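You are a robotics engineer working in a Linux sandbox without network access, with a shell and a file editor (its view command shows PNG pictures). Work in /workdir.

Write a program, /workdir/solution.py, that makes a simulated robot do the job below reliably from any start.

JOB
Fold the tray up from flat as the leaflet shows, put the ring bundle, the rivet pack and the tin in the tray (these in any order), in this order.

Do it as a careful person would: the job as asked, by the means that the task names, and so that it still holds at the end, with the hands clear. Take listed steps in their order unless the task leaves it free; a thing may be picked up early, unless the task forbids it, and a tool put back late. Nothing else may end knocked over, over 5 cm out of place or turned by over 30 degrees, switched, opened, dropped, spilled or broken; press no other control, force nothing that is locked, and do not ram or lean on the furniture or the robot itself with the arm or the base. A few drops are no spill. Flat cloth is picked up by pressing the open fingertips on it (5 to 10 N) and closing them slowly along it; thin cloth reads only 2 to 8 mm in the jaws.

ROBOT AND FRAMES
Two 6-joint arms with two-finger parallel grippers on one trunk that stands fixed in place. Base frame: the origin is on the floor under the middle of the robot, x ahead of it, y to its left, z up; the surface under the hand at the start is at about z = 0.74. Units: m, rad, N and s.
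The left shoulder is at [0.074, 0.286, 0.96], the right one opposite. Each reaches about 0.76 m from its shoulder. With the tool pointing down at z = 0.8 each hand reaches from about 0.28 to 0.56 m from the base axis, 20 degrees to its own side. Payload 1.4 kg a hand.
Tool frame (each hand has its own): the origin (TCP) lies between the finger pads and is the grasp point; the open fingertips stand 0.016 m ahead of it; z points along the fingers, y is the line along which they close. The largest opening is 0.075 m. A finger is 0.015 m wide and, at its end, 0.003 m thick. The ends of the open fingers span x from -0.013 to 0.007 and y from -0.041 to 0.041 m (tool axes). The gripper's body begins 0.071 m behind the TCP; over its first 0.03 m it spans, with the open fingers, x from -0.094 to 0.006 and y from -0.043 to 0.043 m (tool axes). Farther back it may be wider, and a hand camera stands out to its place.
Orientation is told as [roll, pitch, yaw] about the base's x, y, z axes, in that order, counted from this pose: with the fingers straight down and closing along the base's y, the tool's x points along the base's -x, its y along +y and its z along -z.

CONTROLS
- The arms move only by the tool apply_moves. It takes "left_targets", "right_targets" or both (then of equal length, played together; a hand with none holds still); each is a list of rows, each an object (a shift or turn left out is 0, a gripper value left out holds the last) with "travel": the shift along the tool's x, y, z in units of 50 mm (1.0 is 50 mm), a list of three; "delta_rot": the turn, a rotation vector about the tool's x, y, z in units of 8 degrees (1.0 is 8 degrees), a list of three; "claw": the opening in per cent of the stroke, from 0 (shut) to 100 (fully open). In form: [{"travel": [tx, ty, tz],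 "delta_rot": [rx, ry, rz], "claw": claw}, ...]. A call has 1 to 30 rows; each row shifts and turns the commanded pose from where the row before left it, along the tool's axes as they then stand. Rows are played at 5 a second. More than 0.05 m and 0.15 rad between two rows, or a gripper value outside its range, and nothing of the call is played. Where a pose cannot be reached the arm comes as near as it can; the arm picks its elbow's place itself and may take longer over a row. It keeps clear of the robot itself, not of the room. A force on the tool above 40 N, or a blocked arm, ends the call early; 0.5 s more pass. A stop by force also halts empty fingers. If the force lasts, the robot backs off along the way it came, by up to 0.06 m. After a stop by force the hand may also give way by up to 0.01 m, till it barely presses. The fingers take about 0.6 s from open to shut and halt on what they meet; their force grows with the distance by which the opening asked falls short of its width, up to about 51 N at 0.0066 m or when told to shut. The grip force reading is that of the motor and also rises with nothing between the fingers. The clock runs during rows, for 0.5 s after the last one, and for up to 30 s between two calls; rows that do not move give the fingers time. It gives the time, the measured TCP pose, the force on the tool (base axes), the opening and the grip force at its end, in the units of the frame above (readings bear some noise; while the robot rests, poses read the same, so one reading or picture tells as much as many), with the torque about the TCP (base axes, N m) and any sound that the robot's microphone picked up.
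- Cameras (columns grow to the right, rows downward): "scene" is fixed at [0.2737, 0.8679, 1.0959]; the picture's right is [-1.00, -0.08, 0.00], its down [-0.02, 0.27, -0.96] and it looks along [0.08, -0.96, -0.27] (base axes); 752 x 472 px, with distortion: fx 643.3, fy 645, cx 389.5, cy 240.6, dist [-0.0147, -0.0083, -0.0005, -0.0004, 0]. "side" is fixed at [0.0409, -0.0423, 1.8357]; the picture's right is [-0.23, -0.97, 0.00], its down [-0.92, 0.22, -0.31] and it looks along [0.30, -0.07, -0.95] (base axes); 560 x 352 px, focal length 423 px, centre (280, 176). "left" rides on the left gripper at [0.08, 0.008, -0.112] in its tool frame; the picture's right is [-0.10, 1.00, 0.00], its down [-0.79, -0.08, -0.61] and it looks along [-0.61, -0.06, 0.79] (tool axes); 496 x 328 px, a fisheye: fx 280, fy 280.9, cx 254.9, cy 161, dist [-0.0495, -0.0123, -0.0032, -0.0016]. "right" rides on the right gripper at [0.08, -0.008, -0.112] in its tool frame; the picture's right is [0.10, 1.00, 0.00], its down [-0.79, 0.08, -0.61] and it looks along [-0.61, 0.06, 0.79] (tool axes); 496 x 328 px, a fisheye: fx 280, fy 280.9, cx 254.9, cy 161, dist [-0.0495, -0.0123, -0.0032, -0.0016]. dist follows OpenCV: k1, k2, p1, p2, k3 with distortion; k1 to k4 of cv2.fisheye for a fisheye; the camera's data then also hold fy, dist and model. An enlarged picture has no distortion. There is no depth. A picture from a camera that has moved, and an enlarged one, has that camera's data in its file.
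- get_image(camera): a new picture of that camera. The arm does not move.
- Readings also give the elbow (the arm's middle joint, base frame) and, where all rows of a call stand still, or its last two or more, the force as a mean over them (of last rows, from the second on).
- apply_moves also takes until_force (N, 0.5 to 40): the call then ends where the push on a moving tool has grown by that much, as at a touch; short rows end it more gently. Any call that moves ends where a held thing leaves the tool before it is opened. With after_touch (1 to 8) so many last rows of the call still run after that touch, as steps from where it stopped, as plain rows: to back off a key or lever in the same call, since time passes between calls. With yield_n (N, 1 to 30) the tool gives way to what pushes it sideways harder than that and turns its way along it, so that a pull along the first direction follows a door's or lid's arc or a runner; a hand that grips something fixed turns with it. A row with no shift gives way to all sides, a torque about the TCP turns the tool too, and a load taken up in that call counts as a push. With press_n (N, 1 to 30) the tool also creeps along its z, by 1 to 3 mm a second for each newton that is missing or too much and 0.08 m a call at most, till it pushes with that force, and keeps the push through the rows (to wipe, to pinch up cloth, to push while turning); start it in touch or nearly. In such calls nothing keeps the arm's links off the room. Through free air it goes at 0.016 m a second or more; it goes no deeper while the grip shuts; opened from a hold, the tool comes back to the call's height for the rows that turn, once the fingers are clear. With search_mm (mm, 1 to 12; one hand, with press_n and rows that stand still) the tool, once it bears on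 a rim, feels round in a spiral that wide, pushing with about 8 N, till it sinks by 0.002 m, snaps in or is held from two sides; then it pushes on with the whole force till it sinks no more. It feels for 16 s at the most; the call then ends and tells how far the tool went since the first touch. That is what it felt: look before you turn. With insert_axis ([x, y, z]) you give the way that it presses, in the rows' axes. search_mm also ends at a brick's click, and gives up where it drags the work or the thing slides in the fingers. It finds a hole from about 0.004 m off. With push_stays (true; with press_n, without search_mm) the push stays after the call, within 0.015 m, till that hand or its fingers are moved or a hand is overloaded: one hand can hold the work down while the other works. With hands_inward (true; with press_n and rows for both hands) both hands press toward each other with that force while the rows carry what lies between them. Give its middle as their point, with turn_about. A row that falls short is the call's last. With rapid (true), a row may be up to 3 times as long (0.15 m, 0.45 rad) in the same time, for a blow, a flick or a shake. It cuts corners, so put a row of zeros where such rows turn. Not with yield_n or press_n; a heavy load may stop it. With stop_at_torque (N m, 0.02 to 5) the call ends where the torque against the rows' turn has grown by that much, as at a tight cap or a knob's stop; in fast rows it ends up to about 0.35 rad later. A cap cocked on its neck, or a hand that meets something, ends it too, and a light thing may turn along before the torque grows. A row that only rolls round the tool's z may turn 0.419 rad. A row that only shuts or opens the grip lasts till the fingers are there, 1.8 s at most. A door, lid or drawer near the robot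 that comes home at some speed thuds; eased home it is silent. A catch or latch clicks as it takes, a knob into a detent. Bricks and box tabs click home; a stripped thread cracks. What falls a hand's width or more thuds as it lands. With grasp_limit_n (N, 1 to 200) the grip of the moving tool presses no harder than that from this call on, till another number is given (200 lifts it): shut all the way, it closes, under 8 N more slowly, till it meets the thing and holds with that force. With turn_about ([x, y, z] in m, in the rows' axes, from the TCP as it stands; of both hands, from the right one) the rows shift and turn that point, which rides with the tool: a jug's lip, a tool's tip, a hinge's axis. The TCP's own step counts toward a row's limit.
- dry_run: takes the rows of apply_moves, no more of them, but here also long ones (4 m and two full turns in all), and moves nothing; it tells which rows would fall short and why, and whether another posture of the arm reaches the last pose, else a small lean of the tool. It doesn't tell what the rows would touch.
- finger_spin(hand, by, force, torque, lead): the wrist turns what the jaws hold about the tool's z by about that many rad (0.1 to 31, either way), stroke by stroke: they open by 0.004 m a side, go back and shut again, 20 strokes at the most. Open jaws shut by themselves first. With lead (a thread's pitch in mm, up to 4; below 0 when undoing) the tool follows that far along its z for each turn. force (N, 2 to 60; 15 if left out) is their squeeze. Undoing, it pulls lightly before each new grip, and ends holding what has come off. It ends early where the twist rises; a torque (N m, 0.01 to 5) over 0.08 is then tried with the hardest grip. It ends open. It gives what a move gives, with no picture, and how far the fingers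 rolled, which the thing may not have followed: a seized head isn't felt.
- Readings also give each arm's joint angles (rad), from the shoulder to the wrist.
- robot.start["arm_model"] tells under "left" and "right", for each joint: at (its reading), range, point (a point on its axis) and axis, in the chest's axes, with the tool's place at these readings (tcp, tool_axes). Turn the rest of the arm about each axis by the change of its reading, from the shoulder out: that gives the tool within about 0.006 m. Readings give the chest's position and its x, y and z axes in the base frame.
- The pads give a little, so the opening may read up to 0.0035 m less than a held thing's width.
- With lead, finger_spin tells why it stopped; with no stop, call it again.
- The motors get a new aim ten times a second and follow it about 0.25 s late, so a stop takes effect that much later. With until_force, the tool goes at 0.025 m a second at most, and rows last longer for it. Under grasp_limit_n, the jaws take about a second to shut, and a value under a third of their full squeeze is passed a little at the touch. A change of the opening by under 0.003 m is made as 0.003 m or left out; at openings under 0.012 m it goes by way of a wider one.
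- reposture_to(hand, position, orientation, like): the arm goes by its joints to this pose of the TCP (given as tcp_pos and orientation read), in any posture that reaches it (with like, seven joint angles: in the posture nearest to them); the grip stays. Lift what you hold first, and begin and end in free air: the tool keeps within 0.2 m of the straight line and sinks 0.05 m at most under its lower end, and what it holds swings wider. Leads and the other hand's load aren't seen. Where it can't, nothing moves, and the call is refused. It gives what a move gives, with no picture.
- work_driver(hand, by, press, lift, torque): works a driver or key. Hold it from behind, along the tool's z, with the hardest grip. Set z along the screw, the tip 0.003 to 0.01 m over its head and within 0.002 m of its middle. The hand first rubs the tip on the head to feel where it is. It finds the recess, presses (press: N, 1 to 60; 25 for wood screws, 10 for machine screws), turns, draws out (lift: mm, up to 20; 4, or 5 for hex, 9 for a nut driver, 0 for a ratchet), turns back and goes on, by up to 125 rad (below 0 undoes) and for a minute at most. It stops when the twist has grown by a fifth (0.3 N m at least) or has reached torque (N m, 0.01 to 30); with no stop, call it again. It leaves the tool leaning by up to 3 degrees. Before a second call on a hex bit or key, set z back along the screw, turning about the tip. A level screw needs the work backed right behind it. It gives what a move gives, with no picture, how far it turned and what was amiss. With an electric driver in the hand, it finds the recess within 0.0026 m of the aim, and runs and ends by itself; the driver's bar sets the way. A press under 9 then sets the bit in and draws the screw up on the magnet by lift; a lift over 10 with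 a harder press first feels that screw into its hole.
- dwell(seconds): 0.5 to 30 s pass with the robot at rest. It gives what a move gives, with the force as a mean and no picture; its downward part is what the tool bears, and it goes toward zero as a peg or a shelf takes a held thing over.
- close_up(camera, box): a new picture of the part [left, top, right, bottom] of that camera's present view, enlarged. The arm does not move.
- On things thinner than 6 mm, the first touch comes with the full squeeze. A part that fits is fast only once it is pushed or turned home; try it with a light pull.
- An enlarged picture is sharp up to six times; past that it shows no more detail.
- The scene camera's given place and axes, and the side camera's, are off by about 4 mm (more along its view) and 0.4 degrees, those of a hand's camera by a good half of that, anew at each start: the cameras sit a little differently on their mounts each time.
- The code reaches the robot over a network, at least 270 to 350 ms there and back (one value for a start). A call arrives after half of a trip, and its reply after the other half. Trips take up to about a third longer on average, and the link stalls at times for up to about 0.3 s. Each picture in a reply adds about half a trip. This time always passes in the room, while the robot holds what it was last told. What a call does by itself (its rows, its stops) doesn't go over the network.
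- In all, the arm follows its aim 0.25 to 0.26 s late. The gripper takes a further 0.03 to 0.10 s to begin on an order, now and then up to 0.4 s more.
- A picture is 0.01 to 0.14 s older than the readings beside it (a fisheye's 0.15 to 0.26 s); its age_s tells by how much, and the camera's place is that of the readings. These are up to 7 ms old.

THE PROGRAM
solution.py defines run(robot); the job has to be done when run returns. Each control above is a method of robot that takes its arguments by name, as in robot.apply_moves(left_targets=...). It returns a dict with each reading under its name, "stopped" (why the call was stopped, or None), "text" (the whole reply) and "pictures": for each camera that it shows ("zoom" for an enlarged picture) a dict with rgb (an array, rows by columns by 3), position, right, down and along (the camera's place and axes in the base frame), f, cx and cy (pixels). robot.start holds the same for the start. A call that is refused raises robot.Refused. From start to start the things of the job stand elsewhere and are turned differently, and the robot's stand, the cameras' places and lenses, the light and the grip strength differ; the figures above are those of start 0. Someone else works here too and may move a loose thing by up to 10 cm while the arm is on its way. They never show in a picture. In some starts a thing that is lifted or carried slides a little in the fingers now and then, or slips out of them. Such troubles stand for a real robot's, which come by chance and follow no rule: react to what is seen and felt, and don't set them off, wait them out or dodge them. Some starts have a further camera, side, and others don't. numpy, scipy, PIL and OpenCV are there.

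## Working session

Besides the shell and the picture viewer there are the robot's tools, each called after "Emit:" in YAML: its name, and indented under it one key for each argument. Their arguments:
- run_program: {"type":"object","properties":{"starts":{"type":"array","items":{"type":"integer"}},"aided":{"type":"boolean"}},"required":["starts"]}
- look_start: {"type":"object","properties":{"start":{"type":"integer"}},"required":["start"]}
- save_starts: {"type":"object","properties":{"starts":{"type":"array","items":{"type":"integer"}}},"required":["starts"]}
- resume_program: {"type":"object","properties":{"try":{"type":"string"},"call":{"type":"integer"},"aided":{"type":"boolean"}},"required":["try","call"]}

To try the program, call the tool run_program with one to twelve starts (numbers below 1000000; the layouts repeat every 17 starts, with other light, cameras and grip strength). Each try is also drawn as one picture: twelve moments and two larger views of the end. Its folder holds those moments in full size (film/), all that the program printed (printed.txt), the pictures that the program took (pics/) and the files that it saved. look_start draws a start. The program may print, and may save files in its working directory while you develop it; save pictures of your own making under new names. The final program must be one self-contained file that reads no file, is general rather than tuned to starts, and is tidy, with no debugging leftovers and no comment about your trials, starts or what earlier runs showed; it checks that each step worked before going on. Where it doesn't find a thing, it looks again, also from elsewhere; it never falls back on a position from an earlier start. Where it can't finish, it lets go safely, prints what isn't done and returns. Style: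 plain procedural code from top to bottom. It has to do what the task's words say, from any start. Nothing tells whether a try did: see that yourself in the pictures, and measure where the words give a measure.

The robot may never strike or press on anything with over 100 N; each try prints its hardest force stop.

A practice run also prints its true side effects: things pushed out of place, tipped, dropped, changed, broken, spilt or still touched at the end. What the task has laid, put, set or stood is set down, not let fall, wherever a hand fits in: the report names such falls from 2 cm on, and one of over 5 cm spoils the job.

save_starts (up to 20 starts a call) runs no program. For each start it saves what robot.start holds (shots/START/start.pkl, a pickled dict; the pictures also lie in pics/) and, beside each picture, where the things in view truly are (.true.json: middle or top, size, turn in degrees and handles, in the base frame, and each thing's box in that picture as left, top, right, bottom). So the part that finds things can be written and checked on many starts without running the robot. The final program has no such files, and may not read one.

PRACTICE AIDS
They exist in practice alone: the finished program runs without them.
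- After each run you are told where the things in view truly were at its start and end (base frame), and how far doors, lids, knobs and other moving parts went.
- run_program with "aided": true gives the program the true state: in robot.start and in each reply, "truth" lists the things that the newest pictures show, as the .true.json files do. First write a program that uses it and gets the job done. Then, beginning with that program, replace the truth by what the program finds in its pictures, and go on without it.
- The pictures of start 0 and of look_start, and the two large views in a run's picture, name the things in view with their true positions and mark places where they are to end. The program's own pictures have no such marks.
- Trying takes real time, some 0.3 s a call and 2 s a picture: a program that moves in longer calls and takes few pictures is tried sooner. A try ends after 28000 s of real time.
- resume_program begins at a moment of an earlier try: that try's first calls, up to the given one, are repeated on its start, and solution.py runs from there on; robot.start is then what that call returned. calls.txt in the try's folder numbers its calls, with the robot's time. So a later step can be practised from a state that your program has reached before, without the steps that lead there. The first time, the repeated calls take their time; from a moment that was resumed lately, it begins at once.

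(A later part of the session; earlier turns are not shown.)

```bash
cd /workdir && cat src/b_vision.py
```

```text
# ---------------------------------------------------------------- pictures

def prism(outline, low, high):
    return np.vstack([np.c_[outline, np.full(len(outline), z)] for z in np.linspace(low, high, 4)])


def gripper_parts(width):
    """A gripper's two fingers and its body, as points in its tool frame."""
    finger = np.array([(x, width / 2 + y, TIP[2] - up) for up in np.linspace(0, 0.077, 12)
                       for x in np.linspace(0.007, -0.007 - up, 3) for y in (0, 0.003 + 0.22 * up + 0.009 * (up > 0.07))])
    body = np.array(list(product((-0.095, 0.012), np.linspace(-0.052, 0.052, 5), (-0.066, -0.2))))
    return [finger, finger * [1, -1, 1], body]


def to_pixels(view, points):
    """Pixels of points given in the camera's axes."""
    radius = np.hypot(points[:, 0], points[:, 1]) + 1e-9
    angle = np.arctan2(radius, points[:, 2])
    angle = angle * np.polyval(view.lens, np.minimum(angle, 1.2) ** 2)
    return points[:, :2] * (angle / radius)[:, None] * view.focal + view.middle


def camera_pose(view, arm=None):
    arm = S.arm[view.hand] if arm is None else arm
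    position, axes = pose_for(view.hand, view.joints + joint_errors(view.joints, arm))
    return position + axes @ (view.mount[0] + arm[11:14]), axes @ cv2.Rodrigues(arm[14:17])[0] @ view.mount[1]


def project(view, points, camera=None):
    origin, axes = camera or camera_pose(view)
    return to_pixels(view, (points - origin) @ axes)


def on_level(view, pixel, height):
    """The point at a height above the table that a pixel shows, or None."""
    offset = (pixel - view.middle) / view.focal
    radius = np.linalg.norm(offset) + 1e-9
    angles = np.linspace(0, 1.2, 50)
    angle = np.interp(radius, angles * np.polyval(view.lens, angles ** 2), angles)
    origin, axes = camera_pose(view)
    ray = axes @ np.r_[offset / radius * np.sin(angle), np.cos(angle)]
    return origin + ray * (TABLE + height - origin[2]) / ray[2] if ray[2] < -0.2 else None


def sample(image, pixels):
    """An image's values at pixels, zero outside of it."""
    grid = pixels.reshape(len(pixels), -1, 2).astype(np.float32)
    return cv2.remap(image, grid[..., 0], grid[..., 1], cv2.INTER_LINEAR).reshape(pixels.shape[:-1])


def silhouette(size, pixels, splits=None):
    """Mask of the polygons into which the pixels split, or else of their convex hull."""
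    mask = np.zeros(size, np.uint8)
    pixels = np.round(pixels * 8).astype(np.int32)
    for polygon in [cv2.convexHull(pixels)] if splits is None else np.split(pixels, splits):
        cv2.fillPoly(mask, [polygon], 1, shift=3)
    return mask


def read_view(hand, picture):
    """A picture with its camera, its colours as they differ from the table's, and what the grippers leave in view."""
    position, axes = reading(hand)
    view = SimpleNamespace(
        hand=hand, joints=joints_for(hand, (position, axes)), lens=np.r_[np.array(picture['dist'])[::-1], 1],
        focal=np.array([picture['f'], picture['fy']]), middle=np.array([picture['cx'], picture['cy']]),
        mount=((picture['position'] - position) @ axes,
               axes.T @ np.column_stack([picture['right'], picture['down'], picture['along']])))
    image = cv2.GaussianBlur(picture['rgb'].astype(np.float32), (0, 0), 0.9) + 2
    light, red, blue = image.mean(2), np.log(image[..., 0] / image[..., 1]), np.log(image[..., 2] / image[..., 1])
    bright = light > 0.6 * np.percentile(light, 90)
    coolest = bright & (red - blue <= np.percentile((red - blue)[bright], 20))
    S.casts[hand].append((np.median(red[coolest]), np.median(blue[coolest])))
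    cast = np.median(S.casts[hand], axis=0).astype(np.float32)
    level = np.percentile(light[coolest], 70)
    if level > 250:
        level = max(level, np.median(light[-60:, 150:-150]) / 0.2)
    view.red, view.blue, view.light = red - cast[0], blue - cast[1], light / np.float32(level)

    hidden = np.zeros(light.shape, np.uint8)
    for part in gripper_parts(opening(hand)):
        hidden |= silhouette(light.shape, to_pixels(view, (part - view.mount[0]) @ view.mount[1]))
    position, axes = true_pose(OTHER[hand])
    origin, camera_axes = camera_pose(view)
    for part in gripper_parts(opening(OTHER[hand])):
        points = (position + part @ axes.T - origin) @ camera_axes
        if points[:, 2].max() > 0.05:
            hidden |= silhouette(light.shape, to_pixels(view, points[points[:, 2] > 0]))
    rows, columns = np.indices(light.shape)
    hidden |= np.hypot(columns - light.shape[1] / 2, rows - light.shape[0] / 2) > 0.54 * light.shape[1]
    view.seen = cv2.dilate(hidden, np.ones((13, 13), np.uint8)) == 0

    warmth = (0.2 * view.red - 0.28 * view.blue) / 0.118
    brown = (np.abs(0.28 * view.red + 0.2 * view.blue) < 0.06) & (warmth < 2.2)
    known = view.seen & brown & (view.light > np.where(warmth > 0.5, 0.14, 0.38))
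    view.card = (np.clip(3 * (warmth - 0.5), -1, 1) * known).astype(np.float32)
    return view


def snap(hands=HANDS):
    """A view from each of these hands. A picture that is badly exposed is taken again."""
    views = []
    for hand in hands:
        for _ in range(3):
            picture = note(S.robot.get_image(camera=hand))['pictures'][hand]
            if 70 < np.percentile(picture['rgb'], 85) < 254:
                break
        views.append(read_view(hand, picture))
    return views


def table_grid():
    """Points on the table a centimetre apart, rows along x and columns along y."""
    return np.stack(np.meshgrid(np.linspace(0.1, 0.75, 66), np.linspace(-0.6, 0.6, 121), TABLE, indexing='ij'), -1)[:, :, 0]


def from_above(views, images):
    """The mean of the views' images over the table grid, and where any of them sees it."""
    grid = table_grid()
    total, count = np.zeros((2,) + grid.shape[:2])
    for view, image in zip(views, images):
        pixels = project(view, grid.reshape(-1, 3)).reshape(grid.shape[:2] + (2,))
        total += sample((image * view.seen).astype(np.float32), pixels)
        count += sample(view.seen.astype(np.float32), pixels)
    return total / np.maximum(count, 0.5), count > 0.5


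# ---------------------------------------------------------------- fitting outlines to pictures
# A score image is +1 where a pixel looks like the thing sought, -1 where it doesn't and 0 where that isn't known.

def edge_offsets(score, pixels, splits, reach):
    """For the model's points on its outline: index, outward normal, offset to the edge seen, and the share that fits."""
    soft = cv2.GaussianBlur(silhouette(score.shape, pixels, splits).astype(np.float32), (0, 0), 1.5)
    slope = np.column_stack([sample(soft, pixels - e) - sample(soft, pixels + e) for e in np.eye(2)])
    steep = np.linalg.norm(slope, axis=1)
    inside = (pixels > 3).all(1) & (pixels < np.array(score.shape[::-1]) - 4).all(1)
    index = np.flatnonzero(inside & (steep > 0.3) & (np.abs(sample(soft, pixels) - 0.6) < 0.2))
    if not len(index):
        return index, np.zeros((0, 2)), np.zeros(0), np.zeros(0, bool)
    normals = slope[index] / steep[index, None]
    steps = np.arange(-reach - 2, reach + 3)
    profile = sample(score, pixels[index, None] + normals[:, None] * steps[:, None])
    last = np.clip(profile.cumsum(1).argmax(1), 1, len(steps) - 3)
    before, inner, outer, after = (profile[np.arange(len(index)), last + k] for k in (-1, 0, 1, 2))
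    found = (before > 0.3) & (inner > 0) & (outer <= 0) & (after < -0.3)
    offsets = steps[last] + inner / np.maximum(inner - outer, 1e-6)
    within, without = profile[:, reach - 1], profile[:, reach + 5]
    fits = ((within > 0) & (without < 0))[np.minimum(np.abs(within), np.abs(without)) > 0.3]
    return index[found], normals[found], offsets[found], fits


def fit(scores, model, splits, start, prior, spread, reaches):
    """Adjust the values of which model() makes pixels for each score image, till the outlines lie on the edges.

    Returns the values and, for each image, which of the outline's visible points fit.
    """
    values = np.array(start, float)
    for reach in reaches:
        pixels = model(values)
        nudged = [model(values + nudge) for nudge in np.diag(spread * 1e-3)]
        matrix, vector = np.eye(len(values)), (prior - values) / spread
        for number, score in enumerate(scores):
            index, normals, offsets, _ = edge_offsets(score, pixels[number], splits, reach)
            slopes = np.array([((other[number] - pixels[number])[index] * normals).sum(1) for other in nudged]) * 1e3
            noise = max(reach / 3, 1.2)
            weights = 0.3 / (noise ** 2 + offsets ** 2)
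            matrix += slopes * weights @ slopes.T
            vector += slopes @ (weights * offsets)
        values += np.linalg.solve(matrix, vector) * spread
    return values, [edge_offsets(score, pixels, splits, 3)[3] for score, pixels in zip(scores, model(values))]


def cover(scores, pixels, splits):
    """By how many pixels the score images speak for a silhouette."""
    return sum(float(score[silhouette(score.shape, these, splits) > 0].sum()) for score, these in zip(scores, pixels))


# ---------------------------------------------------------------- the tray's shape and place

CREASE, EDGE, END, EAR_HINGE, HEIGHT = 0.066, 0.1185, 0.1005, 0.0985, 0.053


def dotted(*corners):
    """Points about a centimetre apart round a polygon whose corners are given in millimetres."""
    corners = np.array(corners) / 1000
    counts = np.ceil(np.linalg.norm(np.roll(corners, -1, 0) - corners, axis=1) / 0.011).astype(int)
    return np.vstack([np.linspace(a, b, count, endpoint=False) for a, b, count in zip(corners, np.roll(corners, -1, 0), counts)])


FLOOR_PANEL = dotted((-66, -100.5), (66, -100.5), (66, 100.5), (-66, 100.5))
WALL_PANEL = dotted((0, -99.5), (52.5, -99.5), (52.5, 99.5), (0, 99.5))
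EAR_PANEL = dotted((0, 2), (57, 2), (60.8, 6), (60.8, 35), (36.5, 48.5), (0, 51))
END_PANELS = {'outer': (0.0525, dotted((0, -64), (52.5, -64), (52.5, 64), (0, 64))),
              'top': (0.005, dotted((0, -64), (5, -64), (5, 64), (0, 64))),
              'inner': (0.049, dotted((0, -64), (49, -61), (49, -48), (51, -46), (51, -24), (49, -22),
                                      (49, 22), (51, 24), (51, 46), (49, 48), (49, 61), (0, 64)))}
PLACE = ['x', 'y', 'yaw']
WALLS = [('wall', wall) for wall in (NEAR, FAR)]
EARS = [('ear', wall, end) for wall in (NEAR, FAR) for end in HANDS]
FLAPS = [(panel, end) for end in HANDS for panel in END_PANELS]
FLAT = dict.fromkeys(WALLS + EARS + FLAPS, 0.0)


def tray_panels(tray):
    """The outlines of the tray's panels in its own frame, given its hinges' angles."""
    panels = [FLOOR_PANEL @ [X, Y]]
    for wall in (NEAR, FAR):
        angle = np.radians(tray['wall', wall])
        up, inward = np.cos(angle) * wall * X + np.sin(angle) * Z, np.cos(angle) * Z - np.sin(angle) * wall * X
        panels.append(wall * CREASE * X + WALL_PANEL @ [up, Y])
        for end in HANDS:
            angle = np.radians(tray['ear', wall, end])
            out = np.cos(angle) * SIDE[end] * Y + np.sin(angle) * inward
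            panels.append(wall * CREASE * X + SIDE[end] * EAR_HINGE * Y + EAR_PANEL @ [out, up])
    for end in HANDS:
        hinge, angle = SIDE[end] * END * Y, 0
        for name, (length, outline) in END_PANELS.items():
            angle += np.radians(tray[name, end])
            out = np.cos(angle) * SIDE[end] * Y + np.sin(angle) * Z
            panels.append(hinge + outline @ [out, X])
            hinge = hinge + length * out
    return panels


TRAY_SPLITS = np.cumsum([len(panel) for panel in tray_panels(FLAT)])[:-1]
BLANK = np.vstack(tray_panels(FLAT))


def laid(points, x, y, yaw):
    """Points of a thing that stands on the table at this place."""
    cos, sin = np.cos(np.radians(yaw)), np.sin(np.radians(yaw))
    return points @ [[cos, sin, 0], [-sin, cos, 0], Z] + [x, y, TABLE + 0.001]


def tray_place():
    return np.array([S.tray[key] for key in PLACE])


def find_blank(views):
    """The rough place of the flat blank."""
    card = from_above(views, [view.card for view in views])[0].astype(np.float32)
    best = []
    for yaw in range(-90, 90, 5):
        template = silhouette((51, 51), laid(BLANK, 0, 0, yaw)[:, 1::-1] * 100 + 25, TRAY_SPLITS).astype(np.float32)
        match = cv2.filter2D(card, -1, template / template.sum(), borderType=cv2.BORDER_CONSTANT)
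        best.append((match.max(), *table_grid().reshape(-1, 3)[match.argmax(), :2], yaw))
    if max(best)[0] < 0.25:
        raise Snag('the blank is not in sight')
    return np.array(max(best)[1:])


def calibrate(views):
    """Fit the arms' errors and the flat blank's place to these views of it and to all earlier ones."""
    rounds = S.rounds + [(views, find_blank(views))]
    size = len(ARM_SPREAD)

    def model(values):
        arms = dict(zip(HANDS, values[:2 * size].reshape(2, -1)))
        blanks = [laid(BLANK, *place) for place in values[2 * size:].reshape(-1, 3)]
        return [project(view, blank, camera_pose(view, arms[view.hand]))
                for (these, _), blank in zip(rounds, blanks) for view in these]

    places = np.concatenate([place for _, place in rounds])
    values, fits = fit([view.card for these, _ in rounds for view in these], model, TRAY_SPLITS,
                       np.r_[S.arm['left'], S.arm['right'], places], np.r_[np.zeros(2 * size), places],
                       np.r_[ARM_SPREAD, ARM_SPREAD, [0.1, 0.1, 30] * len(rounds)],
                       (20, 10, 5, 4) if S.rounds else (48, 36, 24, 14, 8, 5, 4))
    shares = [these.mean() for these in fits[-len(views):] if len(these) > 15]
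    if len(shares) < len(views) / 2 or min(shares) < 0.5:
        raise Snag('the views of the blank do not agree')
    S.arm = dict(zip(HANDS, values[:2 * size].reshape(2, -1)))
    S.rounds = [(these, place) for (these, _), place in zip(rounds, values[2 * size:].reshape(-1, 3))]
    S.tray.update(zip(PLACE, values[-3:]))


def fit_tray(views, tray, moved):
    """The tray as these views show it, the hinges that were moved sought over all their range, and how well it fits."""
    scores, cameras = [view.card for view in views], [camera_pose(view) for view in views]

    def pixels(tray):
        points = laid(np.vstack(tray_panels(tray)), tray['x'], tray['y'], tray['yaw'])
        return [project(view, points, camera) for view, camera in zip(views, cameras)]

    def refine(tray, keys, reaches):
        spread = np.array([0.03, 0.03, 15] + [20 if key in moved else 3 for key in keys[3:]])
        start = np.array([tray[key] for key in keys])
        values, fits = fit(scores, lambda values: pixels({**tray, **dict(zip(keys, values))}), TRAY_SPLITS,
                           start, start, spread, reaches)
        return {**tray, **dict(zip(keys, values))}, np.concatenate(fits)

    tray, _ = refine(tray, PLACE, (40, 24, 12))
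    for key in moved:
        angles = np.r_[tray[key], 0:110:12]
        merits = [cover(scores, pixels({**tray, key: angle}), TRAY_SPLITS) - abs(angle - tray[key]) for angle in angles]
        tray[key] = angles[np.argmax(merits)]
    tray, fits = refine(tray, PLACE + [key for key in FLAT if key in moved or key[0] != 'inner'], (12, 7, 4, 4))
    return tray, fits.sum() / max(len(fits), 30)


def look(views, moved=None):
    """Find the tray's place and hinge angles anew. moved gives the angles expected of hinges that were worked on."""
    expected = {**S.tray, **(moved or {})}
    tray, quality = fit_tray(views, expected, list(moved or ()))
    if quality < 0.6:
        points, scores = np.vstack(tray_panels(expected)), [view.card for view in views]
        places = tray_place() + list(product(np.linspace(-0.12, 0.12, 9), np.linspace(-0.12, 0.12, 9), (-24, -12, 0, 12, 24)))
        merits = [cover(scores, [project(view, laid(points, *place)) for view in views], TRAY_SPLITS) for place in places]
        expected.update(zip(PLACE, places[np.argmax(merits)]))
        again = fit_tray(views, expected, [key for key in FLAT if key[0] != 'inner'])
        tray, quality = max((tray, quality), again, key=lambda result: result[1])
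    if quality < 0.45:
        raise Snag('the tray is not seen clearly')
    S.tray = tray


# ---------------------------------------------------------------- the three things

# Length, width, height and corner radius of each thing, as it stands and as it would lie if it had tipped over.
SHAPES = {'ring bundle': [(0.054, 0.035, 0.042, 0.012), (0.054, 0.042, 0.035, 0.004)],
          'rivet pack': [(0.07, 0.045, 0.032, 0.001), (0.07, 0.032, 0.045, 0.001)],
          'tin': [(0.049, 0.049, 0.032, 0.0245), (0.049, 0.032, 0.049, 0.001)]}


def body_points(shape):
    length, width, height, radius = shape
    angles = np.radians([quarter + part for quarter in range(0, 360, 90) for part in (1, 30, 60, 89)])
    ways = np.column_stack([np.cos(angles), np.sin(angles)])
    outline = np.sign(ways) * [length / 2 - radius, width / 2 - radius] + ways * radius
    return prism(np.vstack([outline, (outline + np.roll(outline, 1, 0))[::4] / 2]), 0, height)


def gap_to(thing, points):
    """Horizontal distance of points from a thing's footprint, negative within it."""
    length, width, _, radius = thing.shape
    local = (np.asarray(points)[..., :2] - thing.place[:2]) @ turn(Z, thing.place[2])[:2, :2]
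    beyond = np.abs(local) - [length / 2 - radius, width / 2 - radius]
    return np.linalg.norm(np.maximum(beyond, 0), axis=-1) + np.minimum(beyond.max(-1), 0) - radius


def thing_score(view, name):
    """Score image of a thing by its colour, labels and ties filled in, and the middles of its patches."""
    if name == 'ring bundle':
        colour = (view.light < 0.3) & (np.abs(view.red) < 0.25) & (view.red - view.blue < 0.25)
    elif name == 'rivet pack':
        colour = (view.red < -0.2) & (view.blue < -0.1) & (view.light > 0.1)
    else:
        colour = (view.red > 0.5) & (view.blue > -0.3) & (view.light > 0.1)
    colour = cv2.morphologyEx((colour & view.seen).astype(np.uint8), cv2.MORPH_CLOSE, np.ones((7, 7), np.uint8))
    colour = cv2.morphologyEx(colour, cv2.MORPH_OPEN, np.ones((2, 2), np.uint8), anchor=(0, 0))
    middles = []
    for contour in cv2.findContours(colour, cv2.RETR_EXTERNAL, cv2.CHAIN_APPROX_SIMPLE)[0]:
        hull = cv2.convexHull(contour)
        if 80 < cv2.contourArea(hull) < 30000:
            cv2.fillPoly(colour, [hull], 1)
            middles.append((hull.min(0) + hull.max(0))[0] / 2)
    return (cv2.GaussianBlur(colour.astype(np.float32), (0, 0), 0.8) * 2 - 1) * view.seen, middles


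def likeness(scores, pixels):
    """Near 1 where the patches fill the silhouettes and end at them."""
    agreeing = area = 0
    for score, these in zip(scores, pixels):
        inner = silhouette(score.shape, these) > 0
        outer = silhouette(score.shape, these.mean(0) + 1.4 * (these - these.mean(0))) > 0
        agreeing += (score[inner] > 0).sum() - (score[outer & ~inner] > 0).sum()
        area += (score[inner] != 0).sum() + 0.15 * (cv2.contourArea(cv2.convexHull(these.astype(np.float32))) * inner.any())
    return 1.15 * agreeing / max(area, 200)


def spot(name, views):
    """The thing's place and shape as these views show it, or None."""
    scores, middles = zip(*[thing_score(view, name) for view in views])
    cameras = [camera_pose(view) for view in views]

    def pixels(shape, place):
        points = laid(body_points(shape), *place)
        return [project(view, points, camera) for view, camera in zip(views, cameras)]

    def merit(shape, place):
        return likeness(scores, pixels(shape, place))

    upright = SHAPES[name][0]
    places = [on_level(view, middle, upright[2] / 2) for view, these in zip(views, middles) for middle in these]
    places = [np.r_[place[:2], 45] for place in places if place is not None and 0.15 < place[0] < 0.8 and abs(place[1]) < 0.62]
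    if not places:
        return None
    rough, results = max(places, key=lambda place: merit(upright, place)), []
    for shape in SHAPES[name]:
        place = rough
        for reaches in ((14, 8), (8, 5, 4)):
            place = max((np.r_[place[:2], yaw] for yaw in range(0, 180, 20)), key=lambda place: merit(shape, place))
            place, _ = fit(scores, lambda values: pixels(shape, values), None, place, place, np.array([0.03, 0.03, 40]), reaches)
        results.append(SimpleNamespace(place=place, shape=shape, merit=merit(shape, place) - 0.04 * (shape != upright)))
    best = max(results, key=lambda result: result.merit)
    return best if best.merit > 0.4 else None
```

```bash
cd /workdir && cat src/c_things.py
```

```text
# ---------------------------------------------------------------- looking round

# Viewpoints of the left hand, mirrored for the right: fingertips' x, y and height, yaw, lean, side lean, opening.
WIDE_VIEWS = [(0.27, 0.13, 0.21, 0, 0, 0, 0), (0.27, 0.33, 0.21, -10, 0, 0, 0), (0.39, 0.27, 0.19, 5, 12, 0, OPEN),
              (0.37, 0.26, 0.17, -75, 10, 0, OPEN), (0.33, 0.12, 0.18, -15, 0, -22, 0)]
# The same, with x counted from the folding place and the hands turned as they will be for the folding.
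CLOSE_VIEWS = [(-0.05, 0.11, 0.11, 0, 0, 0, 0), (0, 0.13, 0.09, 0, 0, -45, 0), (0.05, 0.18, 0.09, -90, 30, 0, 0),
               (0, 0.16, 0.11, -90, 12, 22, 0), (-0.04, 0.16, 0.11, -90, 10, -15, 0), (0, 0.19, 0.14, -90, 5, 0, 0)]


def views_from(viewpoints, ahead=0):
    views = []
    for x, y, height, yaw, lean, side, width in viewpoints:
        travel({hand: aim(hand, [x + ahead, SIDE[hand] * y, height], downward(SIDE[hand] * yaw, lean, SIDE[hand] * side),
                          frame=WORLD) for hand in HANDS}, dict.fromkeys(HANDS, width))
        views += snap()
    return views


def survey():
    """Find the blank, the things, the free parts of the table and a place to fold at."""
    views = views_from(WIDE_VIEWS)
    calibrate(views)
    S.things = {name: spot(name, views) for name in SHAPES}
    S.free = from_above(views, [(np.hypot(view.red, view.blue) < 0.055) & (view.light > 0.4) for view in views])[0] > 0.5
    dark, seen = from_above(views, [view.light < 0.3 for view in views])
    grid = table_grid()
    middle = seen & (np.abs(grid[..., 1]) < 0.2) & (grid[..., 0] < S.tray['x'])
    off_table = (middle & (dark > 0.6)).sum(1) > 0.5 * middle.sum(1)
    near_edge = grid[off_table, 0, 0].max(initial=0) + 0.005
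    S.home = np.clip(near_edge + EDGE + 0.017, 0.355, 0.43)
    return True


def search(name):
    """Look for a thing from where the hands are, then from all round."""
    for viewpoints, ahead in (([], 0), (WIDE_VIEWS[1:3], 0), (WIDE_VIEWS, 0.04)):
        S.things[name] = spot(name, views_from(viewpoints, ahead) or snap())
        if S.things[name]:
            return
    raise Snag(f'the {name} is not in sight')


# ---------------------------------------------------------------- picking and placing

# Where each thing should go in the tray: y, and the yaw of its long side.
SLOTS = {'ring bundle': (0.056, 0), 'rivet pack': (-0.05, 0), 'tin': (0.005, 90)}
GRIP_FORCE = 10


def block(x, y, yaw, length, width, height=HEIGHT):
    return SimpleNamespace(place=np.array([x, y, yaw]), shape=(length, width, height, 0))


def tray_block():
    return block(*tray_place(), 2 * CREASE, 2 * END)


def obstacles(name):
    """The other things, and the tray's walls once they stand."""
    others = [thing for other, thing in S.things.items() if thing and other != name]
    if S.tray['wall', FAR] < 45:
        return others
    middles = laid(np.array([CREASE * X, -CREASE * X, (END - 0.002) * Y, (0.002 - END) * Y]), *tray_place())
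    sizes = [(0.003, 2 * END)] * 2 + [(2 * CREASE, 0.008)] * 2
    return others + [block(x, y, S.tray['yaw'], *size) for (x, y, _), size in zip(middles, sizes)]


def room(points, things):
    """The least horizontal gap between things and those of the points that lie under their tops."""
    return min((gap_to(thing, points[points[:, 2] < TABLE + thing.shape[2] + 0.003]).min(initial=1) for thing in things),
               default=1)


def finger_points(tip, axes, width):
    return tip + TABLE * Z + (np.vstack(gripper_parts(width)[:2]) - TIP) @ axes.T


def choose_grasp(name):
    """The handiest way to take a thing across its narrow side, or None."""
    thing, others, best = S.things[name], obstacles(name), (np.inf, None)
    length, width, height, _ = thing.shape
    yaws = range(-180, 180, 15) if length == width else [(thing.place[2] + half) % 360 - 180 for half in (0, 180)]
    for hand, yaw, lean, side in product(HANDS, yaws, (10, 20, 30), (0, -10, 10, -20, 20)):
        cost = (lean + 3 * abs(side) + 0.1 * abs(yaw + 30 * SIDE[hand])
                + 150 * np.linalg.norm(thing.place[:2] - arm_base(hand)[:2]))
        axes = downward(yaw, lean, side)
        tip = np.r_[thing.place[:2], max(0.33 * height, 0.005 + OPEN / 2 * np.sin(np.radians(abs(side))))]
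        hover = tip - 0.078 * axes[:, 2]
        if cost < best[0] and reaches(hand, tip, axes, WORLD) and reaches(hand, hover, axes, WORLD):
            jaws = min(width + 0.03, OPEN)
            cost += 1e4 * max(0.008 - room(finger_points(tip, axes, jaws), others), 0)
            if cost < best[0]:
                best = cost, SimpleNamespace(hand=hand, tip=tip, hover=hover, axes=axes, yaw=yaw, lean=lean, side=side, jaws=jaws)
    return best[1]


def upright(grasp):
    return grasp is not None and grasp.side == 0 and grasp.lean <= 20


def go_over(name):
    """Bring an open hand over a thing, again and again till its camera sees it lie as the grasp was planned."""
    for _ in range(5):
        if not S.things[name]:
            search(name)
        planned, grasp = S.things[name], choose_grasp(name)
        if not grasp:
            raise Snag(f'the {name} is out of reach')
        stand_aside([OTHER[grasp.hand]])
        travel({grasp.hand: aim(grasp.hand, grasp.hover, grasp.axes, frame=WORLD)}, {grasp.hand: OPEN})
        seen = S.things[name] = spot(name, snap([grasp.hand]))
        exact = choose_grasp(name) if seen else None
        if (exact and exact.hand == grasp.hand and np.linalg.norm(seen.place[:2] - planned.place[:2]) < 0.015
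                and np.linalg.norm(twist(exact.axes, grasp.axes)) < 0.35):
            return exact
    raise Snag(f'the {name} does not stay in view')


def holds(hand, name):
    return -0.014 < opening(hand) - S.things[name].shape[1] < 0.009


def carry_path(name, grasp, place, yaw):
    """Commands that carry a thing low over the table and over what stands in between to above a place, or None."""
    hand, shares = grasp.hand, np.linspace(0, 1, 13)
    line = grasp.tip[:2] + np.outer(shares, place - grasp.tip[:2])
    needs = np.full(len(line), 0.015)
    for thing in obstacles(name):
        needs = np.maximum(needs, (gap_to(thing, line) < 0.07) * (thing.shape[2] + 0.02))
    heights = (needs - np.maximum(np.linalg.norm(line[:, None] - line, axis=2) - 0.02, 0)).max(1) + grasp.tip[2]
    for last_yaw in sorted((yaw + 180 * half for half in range(-3, 4)), key=lambda angle: abs(angle - grasp.yaw))[:3]:
        path = [(np.r_[point, height], downward(grasp.yaw + share * (last_yaw - grasp.yaw), grasp.lean, grasp.side * (1 - share)))
                for point, height, share in zip(line, heights, shares)]
        if all(reaches(hand, *pose, WORLD) for pose in path[2:]):
            return path
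    return None


def shift(name, grasp, choose_place):
    """Take a thing, carry it to the place chosen for it and set it down there."""
    hand, thing = grasp.hand, S.things[name]
    path = choose_place(name, grasp)
    if not path:
        raise Snag(f'no place for the {name}')
    pose = lambda tip, axes: aim(hand, tip, axes, frame=WORLD)
    go(hand, [pose(grasp.hover, grasp.axes), pose(grasp.tip, grasp.axes)], grasp.jaws, step=0.015, still=1)
    go(hand, [], 0, still=5, grasp_limit_n=GRIP_FORCE)
    try:
        if not holds(hand, name):
            raise Snag(f'the {name} is not in the jaws')
        go(hand, [pose(*point) for point in path], step=0.025, still=1, carrying=True)
        tip, axes = path[-1]
        if gap_to(tray_block(), tip) < 0:
            tip, axes = follow_tray(hand, tip, axes)
        if not holds(hand, name):
            raise Snag(f'the {name} has slipped out')
        low = np.r_[tip[:2], 0.33 * thing.shape[2]]
        go(hand, [pose(tip, axes), pose(low, axes)], step=0.012, still=1, carrying=True)
        if where(hand, frame=WORLD)[2] > low[2] + 0.016:
            raise Snag(f'the {name} does not go down')
    except Snag:
        if holds(hand, name) and np.linalg.norm(where(hand, frame=WORLD) - grasp.tip) > 0.015:
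            here = np.argmin([np.linalg.norm(point[0][:2] - where(hand, frame=WORLD)[:2]) for point in path])
            go(hand, [pose(*point) for point in path[here::-1]] + [pose(grasp.tip, grasp.axes)], step=0.02, still=1)
        S.things[name] = None
        raise
    width = min(opening(hand) + 0.011, OPEN)
    go(hand, [], width, still=3)
    go(hand, [pose(np.r_[tip[:2], 0.09], axes)], width, step=0.015)
    thing.place = np.r_[tip[:2], np.degrees(np.arctan2(axes[1, 1], axes[0, 1])) - 90]


def follow_tray(hand, tip, axes):
    """The same pose over the tray, after a fresh look at where the tray is."""
    origin, frame_axes = tray_frame()
    look(snap([hand]))
    change = tray_frame()[1] @ frame_axes.T
    return tray_frame()[0] - TABLE * Z + change @ (tip + TABLE * Z - origin), change @ axes


def work_zone(height):
    """Blocks that the blank and the hands will sweep, which things this high must keep out of."""
    zone = [block(S.home, 0, 0, 0.33, 0.4), block(S.home + 0.04, 0, 0, 0.16, 0.7 if height > 0.035 else 0.61)]
    for place in np.linspace(tray_place(), [S.home, 0, 0], 6):
        zone += [block(*place, 0.265, 0.35), block(*place, 0.16, 0.45)]
    return zone


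def in_the_way(name):
    thing = S.things[name]
    return room(laid(body_points(thing.shape), *thing.place), work_zone(thing.shape[2])) < 0


def place_aside(name, grasp):
    """A carry to the nearest free spot of the table that is out of the way and in easy reach."""
    thing, grid = S.things[name], table_grid()
    free = (S.free | (gap_to(thing, grid) < 0.025)).astype(np.uint8)
    good = cv2.distanceTransform(free, cv2.DIST_L2, 5) >= 5.5
    radius = np.linalg.norm(body_points(thing.shape)[:, :2], axis=1).max()
    for area in work_zone(thing.shape[2]):
        good &= gap_to(area, grid) > radius + 0.008
    for other in obstacles(name):
        good &= gap_to(other, grid) > radius + 0.04
    good &= (np.linalg.norm(grid[..., :2] - arm_base(grasp.hand)[:2], axis=-1) < 0.47) & (grid[..., 0] > 0.24)
    for place in sorted(grid[good][:, :2], key=lambda point: np.linalg.norm(point - thing.place[:2]))[:60:3]:
        for change in (0, -30, 30, -60, 60):
            path = carry_path(name, grasp, place, grasp.yaw + change)
            if path:
                return path
    return None


def place_in_tray(name, grasp):
    """A carry to the spot in the tray that is nearest to the thing's slot and leaves room for it and the fingers."""
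    thing, others, spots = S.things[name], obstacles(name), []
    for x, y, yaw in product((-0.025, 0, 0.025), np.linspace(-0.064, 0.064, 65), (0, 90)):
        place, world_yaw = laid(np.array([x, y, 0]), *tray_place())[:2], S.tray['yaw'] + yaw
        fingers = [finger_points(np.r_[place, grasp.tip[2]], downward(world_yaw + half, grasp.lean), thing.shape[1] + 0.004)
                   for half in (0, 180)]
        gap = min(room(laid(body_points(thing.shape), *place, world_yaw), others), room(np.vstack(fingers), others) + 0.004)
        if all(gap_to(other, place) > 0 for other in others):
            astray = np.hypot(x, y - SLOTS[name][0]) + 0.03 * (yaw != SLOTS[name][1])
            spots.append((min(gap, 0.012) - 0.15 * astray, gap, place, world_yaw))
    for _, gap, place, yaw in sorted(spots, key=lambda found: -found[0])[:20]:
        path = carry_path(name, grasp, place, yaw) if gap > 0.002 else None
        if path:
            return path
    return None


def clear_away(name):
    """Set a thing aside if it lies where the folding needs room."""
    if not S.things[name]:
        search(name)
    if in_the_way(name):
        grasp = go_over(name)
        shift(name, grasp, place_aside)
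        S.things[name] = spot(name, snap([grasp.hand]))
    return S.things[name] and not in_the_way(name)


def in_tray(name):
    thing = S.things[name]
    return bool(thing) and gap_to(tray_block(), laid(body_points(thing.shape), *thing.place)).max() < 0.002


def check_tray(hand, names):
    """Look into the tray from above and find it and these things in it."""
    stand_aside([OTHER[hand]])
    travel({hand: aim(hand, [0, SIDE[hand] * 0.03, 0.13], across(hand))}, {hand: OPEN})
    views = snap([hand])
    look(views)
    S.things.update({name: spot(name, views) for name in names})


def put_in(name):
    """Put a thing in the tray; one that is awkward to reach is first brought nearer."""
    if not S.things[name]:
        search(name)
    hand = 'left' if S.things[name].place[1] > 0 else 'right'
    if not in_tray(name):
        grasp = go_over(name)
        if not upright(grasp):
            shift(name, grasp, place_aside)
            grasp = go_over(name)
        hand = grasp.hand
        shift(name, grasp, place_in_tray)
    check_tray(hand, [other for other in SHAPES if other == name or in_tray(other)])
    return in_tray(name)
```

```bash
cd /workdir && cat src/d_fold.py
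```

```text
# ---------------------------------------------------------------- bringing the blank to the folding place

PRESS_POINTS = np.array([(x, y, 0.002) for x in (-0.095, -0.045, 0, 0.045, 0.095) for y in (-0.125, -0.08, 0, 0.08, 0.125)]
                        + [(x, y, 0.002) for x in (-0.04, 0, 0.04) for y in (-0.18, 0.18)])


def at_home(slack=1):
    off = (tray_place() - [S.home, 0, 0]) / slack
    return -0.008 < off[0] < 0.012 and abs(off[1]) < 0.015 and abs(off[2]) < 4


def drag_blank():
    """Press on the blank with both hands and slide it toward the folding place, as far as one hold allows."""
    way = [S.home, 0, 0] - tray_place()
    axes = {hand: downward(0, 15, -8 * SIDE[hand]) for hand in HANDS}
    for share in np.array([1, 0.6, 0.3]) / max(1, abs(way[2]) / 40, np.linalg.norm(way[:2]) / 0.2):
        tracks = np.stack([laid(PRESS_POINTS, *(tray_place() + way * share * t)) - (TABLE + 0.001) * Z
                           for t in np.linspace(0, 1, 9)], 1)
        usable = [[i for i, track in enumerate(tracks) if all(reaches(hand, tip + 0.05 * Z, axes[hand], WORLD) for tip in track[::4])]
                  for hand in HANDS]
        pairs = [(a, b) for a, b in product(*usable) if (tracks[a, :, 1] - tracks[b, :, 1]).min() > 0.17]
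        if pairs:
            break
    else:
        raise Snag('the blank is out of reach')
    pair = min(pairs, key=lambda pair: np.linalg.norm(PRESS_POINTS[list(pair), :2].sum(0))
               + abs(np.linalg.norm(PRESS_POINTS[pair[0]] - PRESS_POINTS[pair[1]]) - 0.25))
    track = {hand: tracks[i] for hand, i in zip(HANDS, pair)}
    pose = lambda hand, tip, **load: aim(hand, tip, axes[hand], frame=WORLD, **load)

    travel({hand: pose(hand, track[hand][0] + 0.08 * Z) for hand in HANDS}, dict.fromkeys(HANDS, 0))
    move({hand: [pose(hand, track[hand][0] + 0.012 * Z), pose(hand, track[hand][0], press=7)] for hand in HANDS}, step=0.012, still=1)
    slides = {}
    for hand in HANDS:
        touch_off(hand, TIP, 0.004)
        steps = np.diff(track[hand], axis=0)
        slides[hand] = [pose(hand, tip, press=7, push=2.8 * step / (np.linalg.norm(step) + 0.0005))
                        for tip, step in zip(track[hand][1:], steps)]
    move(slides, step=0.012, still=2)
    stands = {hand: where(hand, frame=WORLD) for hand in HANDS}
    move({hand: [pose(hand, tip, press=7), pose(hand, tip + 0.01 * Z), pose(hand, tip + 0.08 * Z)] for hand, tip in stands.items()})


def bring_blank_home():
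    """Slide the blank to where both hands can work on it, square to the robot, and measure it closely there."""
    for _ in range(6):
        calibrate(views_from(WIDE_VIEWS[-1:]))
        if at_home():
            calibrate(views_from(CLOSE_VIEWS, S.home))
            if at_home(1.7):
                return True
        drag_blank()
    return False


# ---------------------------------------------------------------- the long walls

JAW_MIDDLE = TIP + 0.002 * X


def inner_finger(hand, wall, width):
    """The tip of that finger of a hand held across a long wall which is nearer to the tray's middle."""
    return JAW_MIDDLE - wall * SIDE[hand] * (width / 2 + 0.0015) * Y


def raise_wall(wall):
    """Bend a long wall up past upright.

    One finger presses on the tray's floor while the other bites the wall's edge and is tilted up. A bite on a flat edge
    holds for a few degrees only, so the hands take turns, each getting farther under the wall than the one before.
    """
    first, second = HANDS
    lean = {first: 10, second: 28}
    stance = EDGE + 0.005 - OPEN - 0.0015

    def spot_of(hand, x, z=0.002):
        return np.array([wall * x, SIDE[hand] * 0.082, z])

    def pose(hand, place, tilt=0, width=OPEN, press=0):
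        return aim(hand, place, across(hand, lean[hand], wall * tilt), inner_finger(hand, wall, width), press)

    def standing(hand, z):
        return np.r_[where(hand, inner_finger(hand, wall, opening(hand)))[:2], z]

    def set_down(hand, x, press, tilt=0):
        go(hand, [pose(hand, spot_of(hand, x, 0.01), tilt), pose(hand, spot_of(hand, x), tilt),
                  pose(hand, spot_of(hand, x), tilt, press=press)], step=0.012)

    def check_bite(hand):
        if opening(hand) < 0.036:
            raise Snag('the wall has slipped from the fingers')

    def bite(hand):
        go(hand, [], 0, grasp_limit_n=9, still=4)
        check_bite(hand)

    def tilt_up(hand, tilts, closing):
        place, width = standing(hand, 0.002), opening(hand)
        go(hand, [pose(hand, place, tilt, width - less, 19) for tilt, less in zip(tilts, closing)])
        check_bite(hand)

    def release(hand, tilt, x):
        go(hand, [pose(hand, standing(hand, 0.004), tilt), pose(hand, spot_of(hand, x, 0.008))], OPEN, step=0.02)

    recentre()
    angle = S.tray['wall', wall]
    travel({hand: pose(hand, spot_of(hand, stance, 0.085) + SIDE[hand] * 0.06 * Y, -2) for hand in HANDS}, dict.fromkeys(HANDS, OPEN))
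    move({hand: [pose(hand, spot_of(hand, stance, 0.014), -2)] for hand in HANDS}, step=0.015, still=1)
    if angle < 18:
        middle = spot_of(first, stance + 0.039, 0.001)
        go(first, [aim(first, middle, across(first, lean[first], -2 * wall), JAW_MIDDLE),
                   pose(first, middle - wall * 0.018 * X, -2, 0.033, 18)], step=0.008, still=1)
        bite(first)
        set_down(second, stance, 20, -1)
        touch_off(second, inner_finger(second, wall, OPEN), 0.002)
        tilt_up(first, (0, 2.5), (0, 0))
        bite(second)
        release(first, 2.5, stance)
        tilt_up(second, (3, 6, 9, 12), (0, 0, 0.002, 0.003))
    if angle < 42:
        set_down(first, stance, 19)
        touch_off(first, inner_finger(first, wall, OPEN), 0.002)
        bite(first)
        release(second, 12 if angle < 18 else 0, stance + 0.008)
        tilt_up(first, (5, 10, 15, 20, 25), (0.001, 0.003, 0.005, 0.007, 0.009))
    set_down(second, stance + 0.008, 10)
    go(second, [pose(second, spot_of(second, stance + 0.008), 0, 0.036, 10)], 0.036, grasp_limit_n=25, step=0.01, still=1)
    go(first, [pose(first, standing(first, 0.004), 25 if angle < 42 else 0), pose(first, spot_of(first, stance - 0.005, 0.085)),
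               pose(first, spot_of(first, 0, 0.13) + SIDE[first] * 0.11 * Y)], OPEN)

    foot = spot_of(second, CREASE - 0.004)
    go(second, [pose(second, foot, 0, 0.006, 6)], 0.006, step=0.01, still=2)
    go(second, [pose(second, foot, tilt, 0.006, 6) for tilt in (12, 24, 36)], step=0.015, still=2)
    go(second, [pose(second, foot, tilt, 0.006, 6) for tilt in (24, 12, 0)], step=0.02)
    go(second, [pose(second, foot + [-wall * 0.003, 0, 0.008], 0, 0.04)], 0.04, still=1)
    go(second, [pose(second, foot + 0.085 * Z, 0, 0.04)])
    park()
    look(snap(), {('wall', wall): 62})
    return S.tray['wall', wall] > 48


def set_wall(wall, least, seconds):
    """Crease a raised wall well over and keep it there a while, so that it stays nearly upright by itself."""
    hand = 'right'
    floor = np.array([wall * (CREASE - 0.044), SIDE[hand] * 0.02, 0.002])

    def pose(tilt, width, press=15, push=0, up=0):
        return aim(hand, floor + up * Z, across(hand, 15, wall * tilt), inner_finger(hand, wall, width), press, -wall * push * X)

    recentre()
    travel({hand: pose(0, OPEN, 0, up=0.085)}, {hand: OPEN})
    go(hand, [pose(0, OPEN, 0, up=0.01), pose(0, OPEN, 0), pose(0, OPEN)], step=0.015, grasp_limit_n=200)
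    go(hand, [pose(0, width, push=min(i, 2)) for i, width in enumerate(np.linspace(0.07, 0.045, 6))], (OPEN, 0.045), still=1)
    go(hand, [pose(tilt, 0.045, push=2) for tilt in (10, 20, 30)])
    go(hand, [pose(30, width, push=2) for width in (0.04, 0.035, 0.03, 0.026)], (0.045, 0.026), still=2)
    go(hand, [pose(tilt, 0.026, 19, 2) for tilt in (22, 14)], step=0.015)
    note(S.robot.dwell(seconds=seconds))
    go(hand, [pose(22, 0.029), pose(30, 0.032)] + [pose(30 - 30 * k, 0.032 + 0.043 * k, 12) for k in np.linspace(0.125, 1, 8)],
       (0.03, OPEN))
    go(hand, [pose(0, OPEN, 0), pose(0, OPEN, 0, up=0.085)], step=0.02)
    park([hand])
    look(snap(), {('wall', wall): 82})
    return S.tray['wall', wall] > least


# ---------------------------------------------------------------- holding the tray by a long wall

def held(pitch=0, tilt=-4, press=0, up=0):
    """The holder's command: the wall upright but for a tilt, and the tray pitched up about the holder's end."""
    hand, wall = S.holding
    axis, tipping = SIDE[hand] * END * Y, turn(X, -SIDE[hand] * pitch)
    grip = np.array([wall * (CREASE + 0.001), SIDE[hand] * 0.07, 0.008])
    return aim(hand, axis + tipping @ (grip - axis) + up * Z, tipping @ across(hand, 15, wall * tilt), JAW_MIDDLE, press,
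               frame=S.hold_frame)


def let_go():
    if S.holding:
        hand = S.holding[0]
        go(hand, [held()], 0.05, still=1)
        go(hand, [held(up=0.08)])
        S.holding = None
        return hand
    return None


def hold(hand, wall):
    """Pinch a long wall near one end, slide the tray to the folding place if it is off, and look with the other hand."""
    if S.holding == (hand, wall):
        return
    if let_go() == OTHER[hand]:
        park([OTHER[hand]])
    S.holding, S.hold_frame = (hand, wall), tray_frame()
    travel({hand: held(up=0.08)}, {hand: 0.055 if S.tray['wall', wall] > 73 else OPEN})
    go(hand, [held(up=0.012), held()], step=0.015, still=1)
    go(hand, [], 0, grasp_limit_n=200, still=2)
    if not at_home():
        S.tray.update(x=S.home, y=0, yaw=0)
        S.hold_frame = tray_frame()
        go(hand, [held()], step=0.006, still=1)
    go(hand, [held(press=4)], still=1)
    look(snap([OTHER[hand]]), {('wall', wall): 86})
    if S.tray['wall', wall] < 72:
        raise Snag('the wall is not in the jaws')


def recentre():
    """Bring the tray back to the folding place if it has wandered far."""
    if at_home(2.5):
        return
    wall = max((NEAR, FAR), key=lambda wall: S.tray['wall', wall])
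    if S.tray['wall', wall] < 48:
        bring_blank_home()
    else:
        rest = S.tray['wall', wall]
        hold('right', wall)
        park([let_go()])
        look(snap(), {('wall', wall): rest})


# ---------------------------------------------------------------- the ears and the ends

def turn_ear(end, wall, farthest):
    """Sweep an ear inward with the shut fingers; it springs back about half the way."""
    key = ('ear', wall, end)

    def pose(angle, z=0.024):
        sin, cos = np.sin(np.radians(angle)), np.cos(np.radians(angle))
        return aim(end, [wall * (CREASE + 0.002 - 0.044 * sin), SIDE[end] * (EAR_HINGE + 0.044 * cos), z], across(end, 32))

    hold(OTHER[end], wall)
    start = np.clip(S.tray[key] - 35, -35, 30)
    travel({end: pose(start, 0.09)}, {end: 0})
    go(end, [pose(start)], step=0.02)
    go(end, [pose(angle) for angle in np.linspace(start, farthest, 1 + int((farthest - start) / 12))], step=0.012, still=2)
    go(end, [pose(angle) for angle in np.linspace(farthest, 60, 1 + int((farthest - 60) / 20))] + [pose(55, 0.09)], step=0.02)
    park([end])
    look(snap([end]), {key: 0.54 * farthest})
    return S.tray[key] > 0.35 * farthest


def under_flap(end, y, z, push=0, lean=45, width=0):
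    """Command for the hand at an end, leaning outward, with its outer fingertip at y from the middle and z."""
    return aim(end, [0, SIDE[end] * y, z], along(end, lean), JAW_MIDDLE + SIDE[end] * width / 2 * Y, push=-SIDE[end] * push * Y)


def crease_top(end):
    """Crease an end flap at the top of its wall, while the half-turned near ear keeps the outer wall down."""
    holder = OTHER[end]
    hold(holder, NEAR)
    travel({end: under_flap(end, 0.24, 0.09)}, {end: 0})
    move({holder: [held(6, -3)], end: [under_flap(end, 0.235, 0.04)]}, step=0.015)
    go(end, [under_flap(end, 0.235, 0.012), under_flap(end, 0.19, 0.008)], step=0.02)
    move({holder: [held(0, -3, 6)], end: [under_flap(end, 0.175, 0.025)]}, step=0.01)
    go(end, [under_flap(end, 0.15, 0.04), under_flap(end, 0.125, 0.04), under_flap(end, 0.108, 0.036)], step=0.012, still=1)
    go(end, [under_flap(end, 0.16, 0.05), under_flap(end, 0.21, 0.05), under_flap(end, 0.21, 0.1)], step=0.02)
    park([end])
    look(snap([end]), {('top', end): 64, ('outer', end): 3})
    return S.tray['top', end] > 35


def lift_end(end):
    """Get under an end's outer wall and bend it up against the ears."""
    holder = OTHER[end]
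    travel({end: under_flap(end, 0.21, 0.09)}, {end: 0})
    move({holder: [held(5, 0)], end: [under_flap(end, 0.2, 0.012)]})
    go(end, [under_flap(end, 0.138, 0.008)], step=0.02)
    go(holder, [held(0, 0, 10)], step=0.01)
    go(end, [under_flap(end, *point) for point in ((0.135, 0.022, 1), (0.125, 0.03, 2), (0.112, 0.034, 2.5), (0.103, 0.036, 2.5))],
       step=0.008, still=1)
    go(end, [under_flap(end, 0.19, 0.028)], step=0.02)


def roll_end(end):
    """Stand an end wall up, roll its inner wall over the ears and pinch it till both its tabs have clicked home."""
    holder = OTHER[end]
    hold(holder, NEAR)
    before = where(holder)
    if S.tray['outer', end] < 25:
        lift_end(end)
    else:
        go(holder, [held(0, 0, 10)], step=0.01)
        travel({end: under_flap(end, 0.2, 0.09, 0, 55, 0.045)}, {end: 0.045})
    S.tray['y'] += where(holder)[1] - before[1]

    clicks, width = S.clicks, 0.045
    go(end, [under_flap(end, 0.19, 0.025, 0, 55, width)], width, still=2, grasp_limit_n=200)
    go(end, [under_flap(end, y, z, push, 55, width) for y, z, push in ((0.14, 0.025, 1), (0.12, 0.03, 1.5), (0.102, 0.035, 2.5))],
       step=0.012, still=1)
    for z, lean, narrower in ((0.035, 30, 0.042), (0.035, 5, 0.04), (0.022, 0, 0.031), (0.012, 0, 0.022)):
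        go(end, [under_flap(end, 0.102, z, 1.5, lean, narrower)], (width, narrower), step=0.005, still=1)
        width = narrower
    # The tabs sink into their slots only once the fingers' friction lets the inner wall slide down.
    for ease in (0.0015, 0.0025, 0.001, 0.0035):
        go(end, [under_flap(end, 0.102, 0.01, 1.5, 0)], 0, step=0.005, still=2)
        go(end, [], opening(end) + ease, still=5)
        if S.clicks >= clicks + 2:
            break
    go(end, [under_flap(end, 0.102, 0.012, 0, 0, 0.005)], 0.04, still=3)
    go(end, [under_flap(end, 0.102, 0.09, 0, 0, 0.005)])
    park([end])
    latched = S.clicks >= clicks + 2
    look(snap([end]), {(panel, end): 90 if latched else 60 for panel in END_PANELS})
    return latched


# ---------------------------------------------------------------- the job

def persist(what, step, *arguments, tries=3):
    """Do a step till it reports success, drawing the hands back and looking again after a snag."""
    snagged = False
    for _ in range(tries):
        try:
            if snagged:
                back_off()
                if S.folding:
                    park()
                    look(snap(), {key: S.tray[key] for key in FLAT if key[0] != 'inner'})
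            snagged = False
            if step(*arguments):
                return
        except (Snag, S.robot.Refused) as snag:
            print(f'Trouble as I {what}: {snag}')
            snagged = True
    raise Snag(f'could not {what}')


def fold_tray():
    S.folding = True
    for wall in (NEAR, FAR):
        persist('raise a long wall', raise_wall, wall, tries=6)
    persist('set the near wall upright', set_wall, NEAR, 68, 3)
    persist('set the far wall upright', set_wall, FAR, 79, 30, tries=4)
    for end in ('right', 'left'):
        persist('turn an ear in', turn_ear, end, FAR, 165)
        persist('turn an ear in', turn_ear, end, NEAR, 115)
    for end in HANDS:
        persist('crease an end flap', crease_top, end)
        persist('turn an ear in', turn_ear, end, NEAR, 165)
        persist('roll an end wall in', roll_end, end)
    park([let_go()])
    S.folding = False


def run(robot):
    S.__dict__.update(robot=robot, reply=robot.start, chest=np.array(robot.start['chest position']), clicks=0, adrift=set(),
                      arm={hand: np.zeros(len(ARM_SPREAD)) for hand in HANDS}, tip_rise=dict.fromkeys(HANDS, 0.0),
                      casts={hand: [] for hand in HANDS}, rounds=[], tray={**FLAT, 'x': 0, 'y': 0, 'yaw': 0},
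                      holding=None, folding=False)
    S.command = {hand: reading(hand) for hand in HANDS}
    left_to_do = ['fold the tray'] + [f'put the {name} in the tray' for name in SHAPES]
    try:
        persist('find the blank', survey)
        for name in SHAPES:
            persist(f'set the {name} aside', clear_away, name, tries=5)
        persist('bring the blank to the folding place', bring_blank_home)
        fold_tray()
        left_to_do.pop(0)
        for name in SHAPES:
            persist(left_to_do[0], put_in, name, tries=6)
            left_to_do.pop(0)
    except (Snag, robot.Refused) as snag:
        print(f'Stopped: {snag}. Not done: {"; ".join(left_to_do)}.')
    try:
        back_off()
        stand_aside()
    except (Snag, robot.Refused) as snag:
        print(f'The hands could not be drawn right back: {snag}')
    if not left_to_do:
        print('The tray is folded and the three things are in it.')
```

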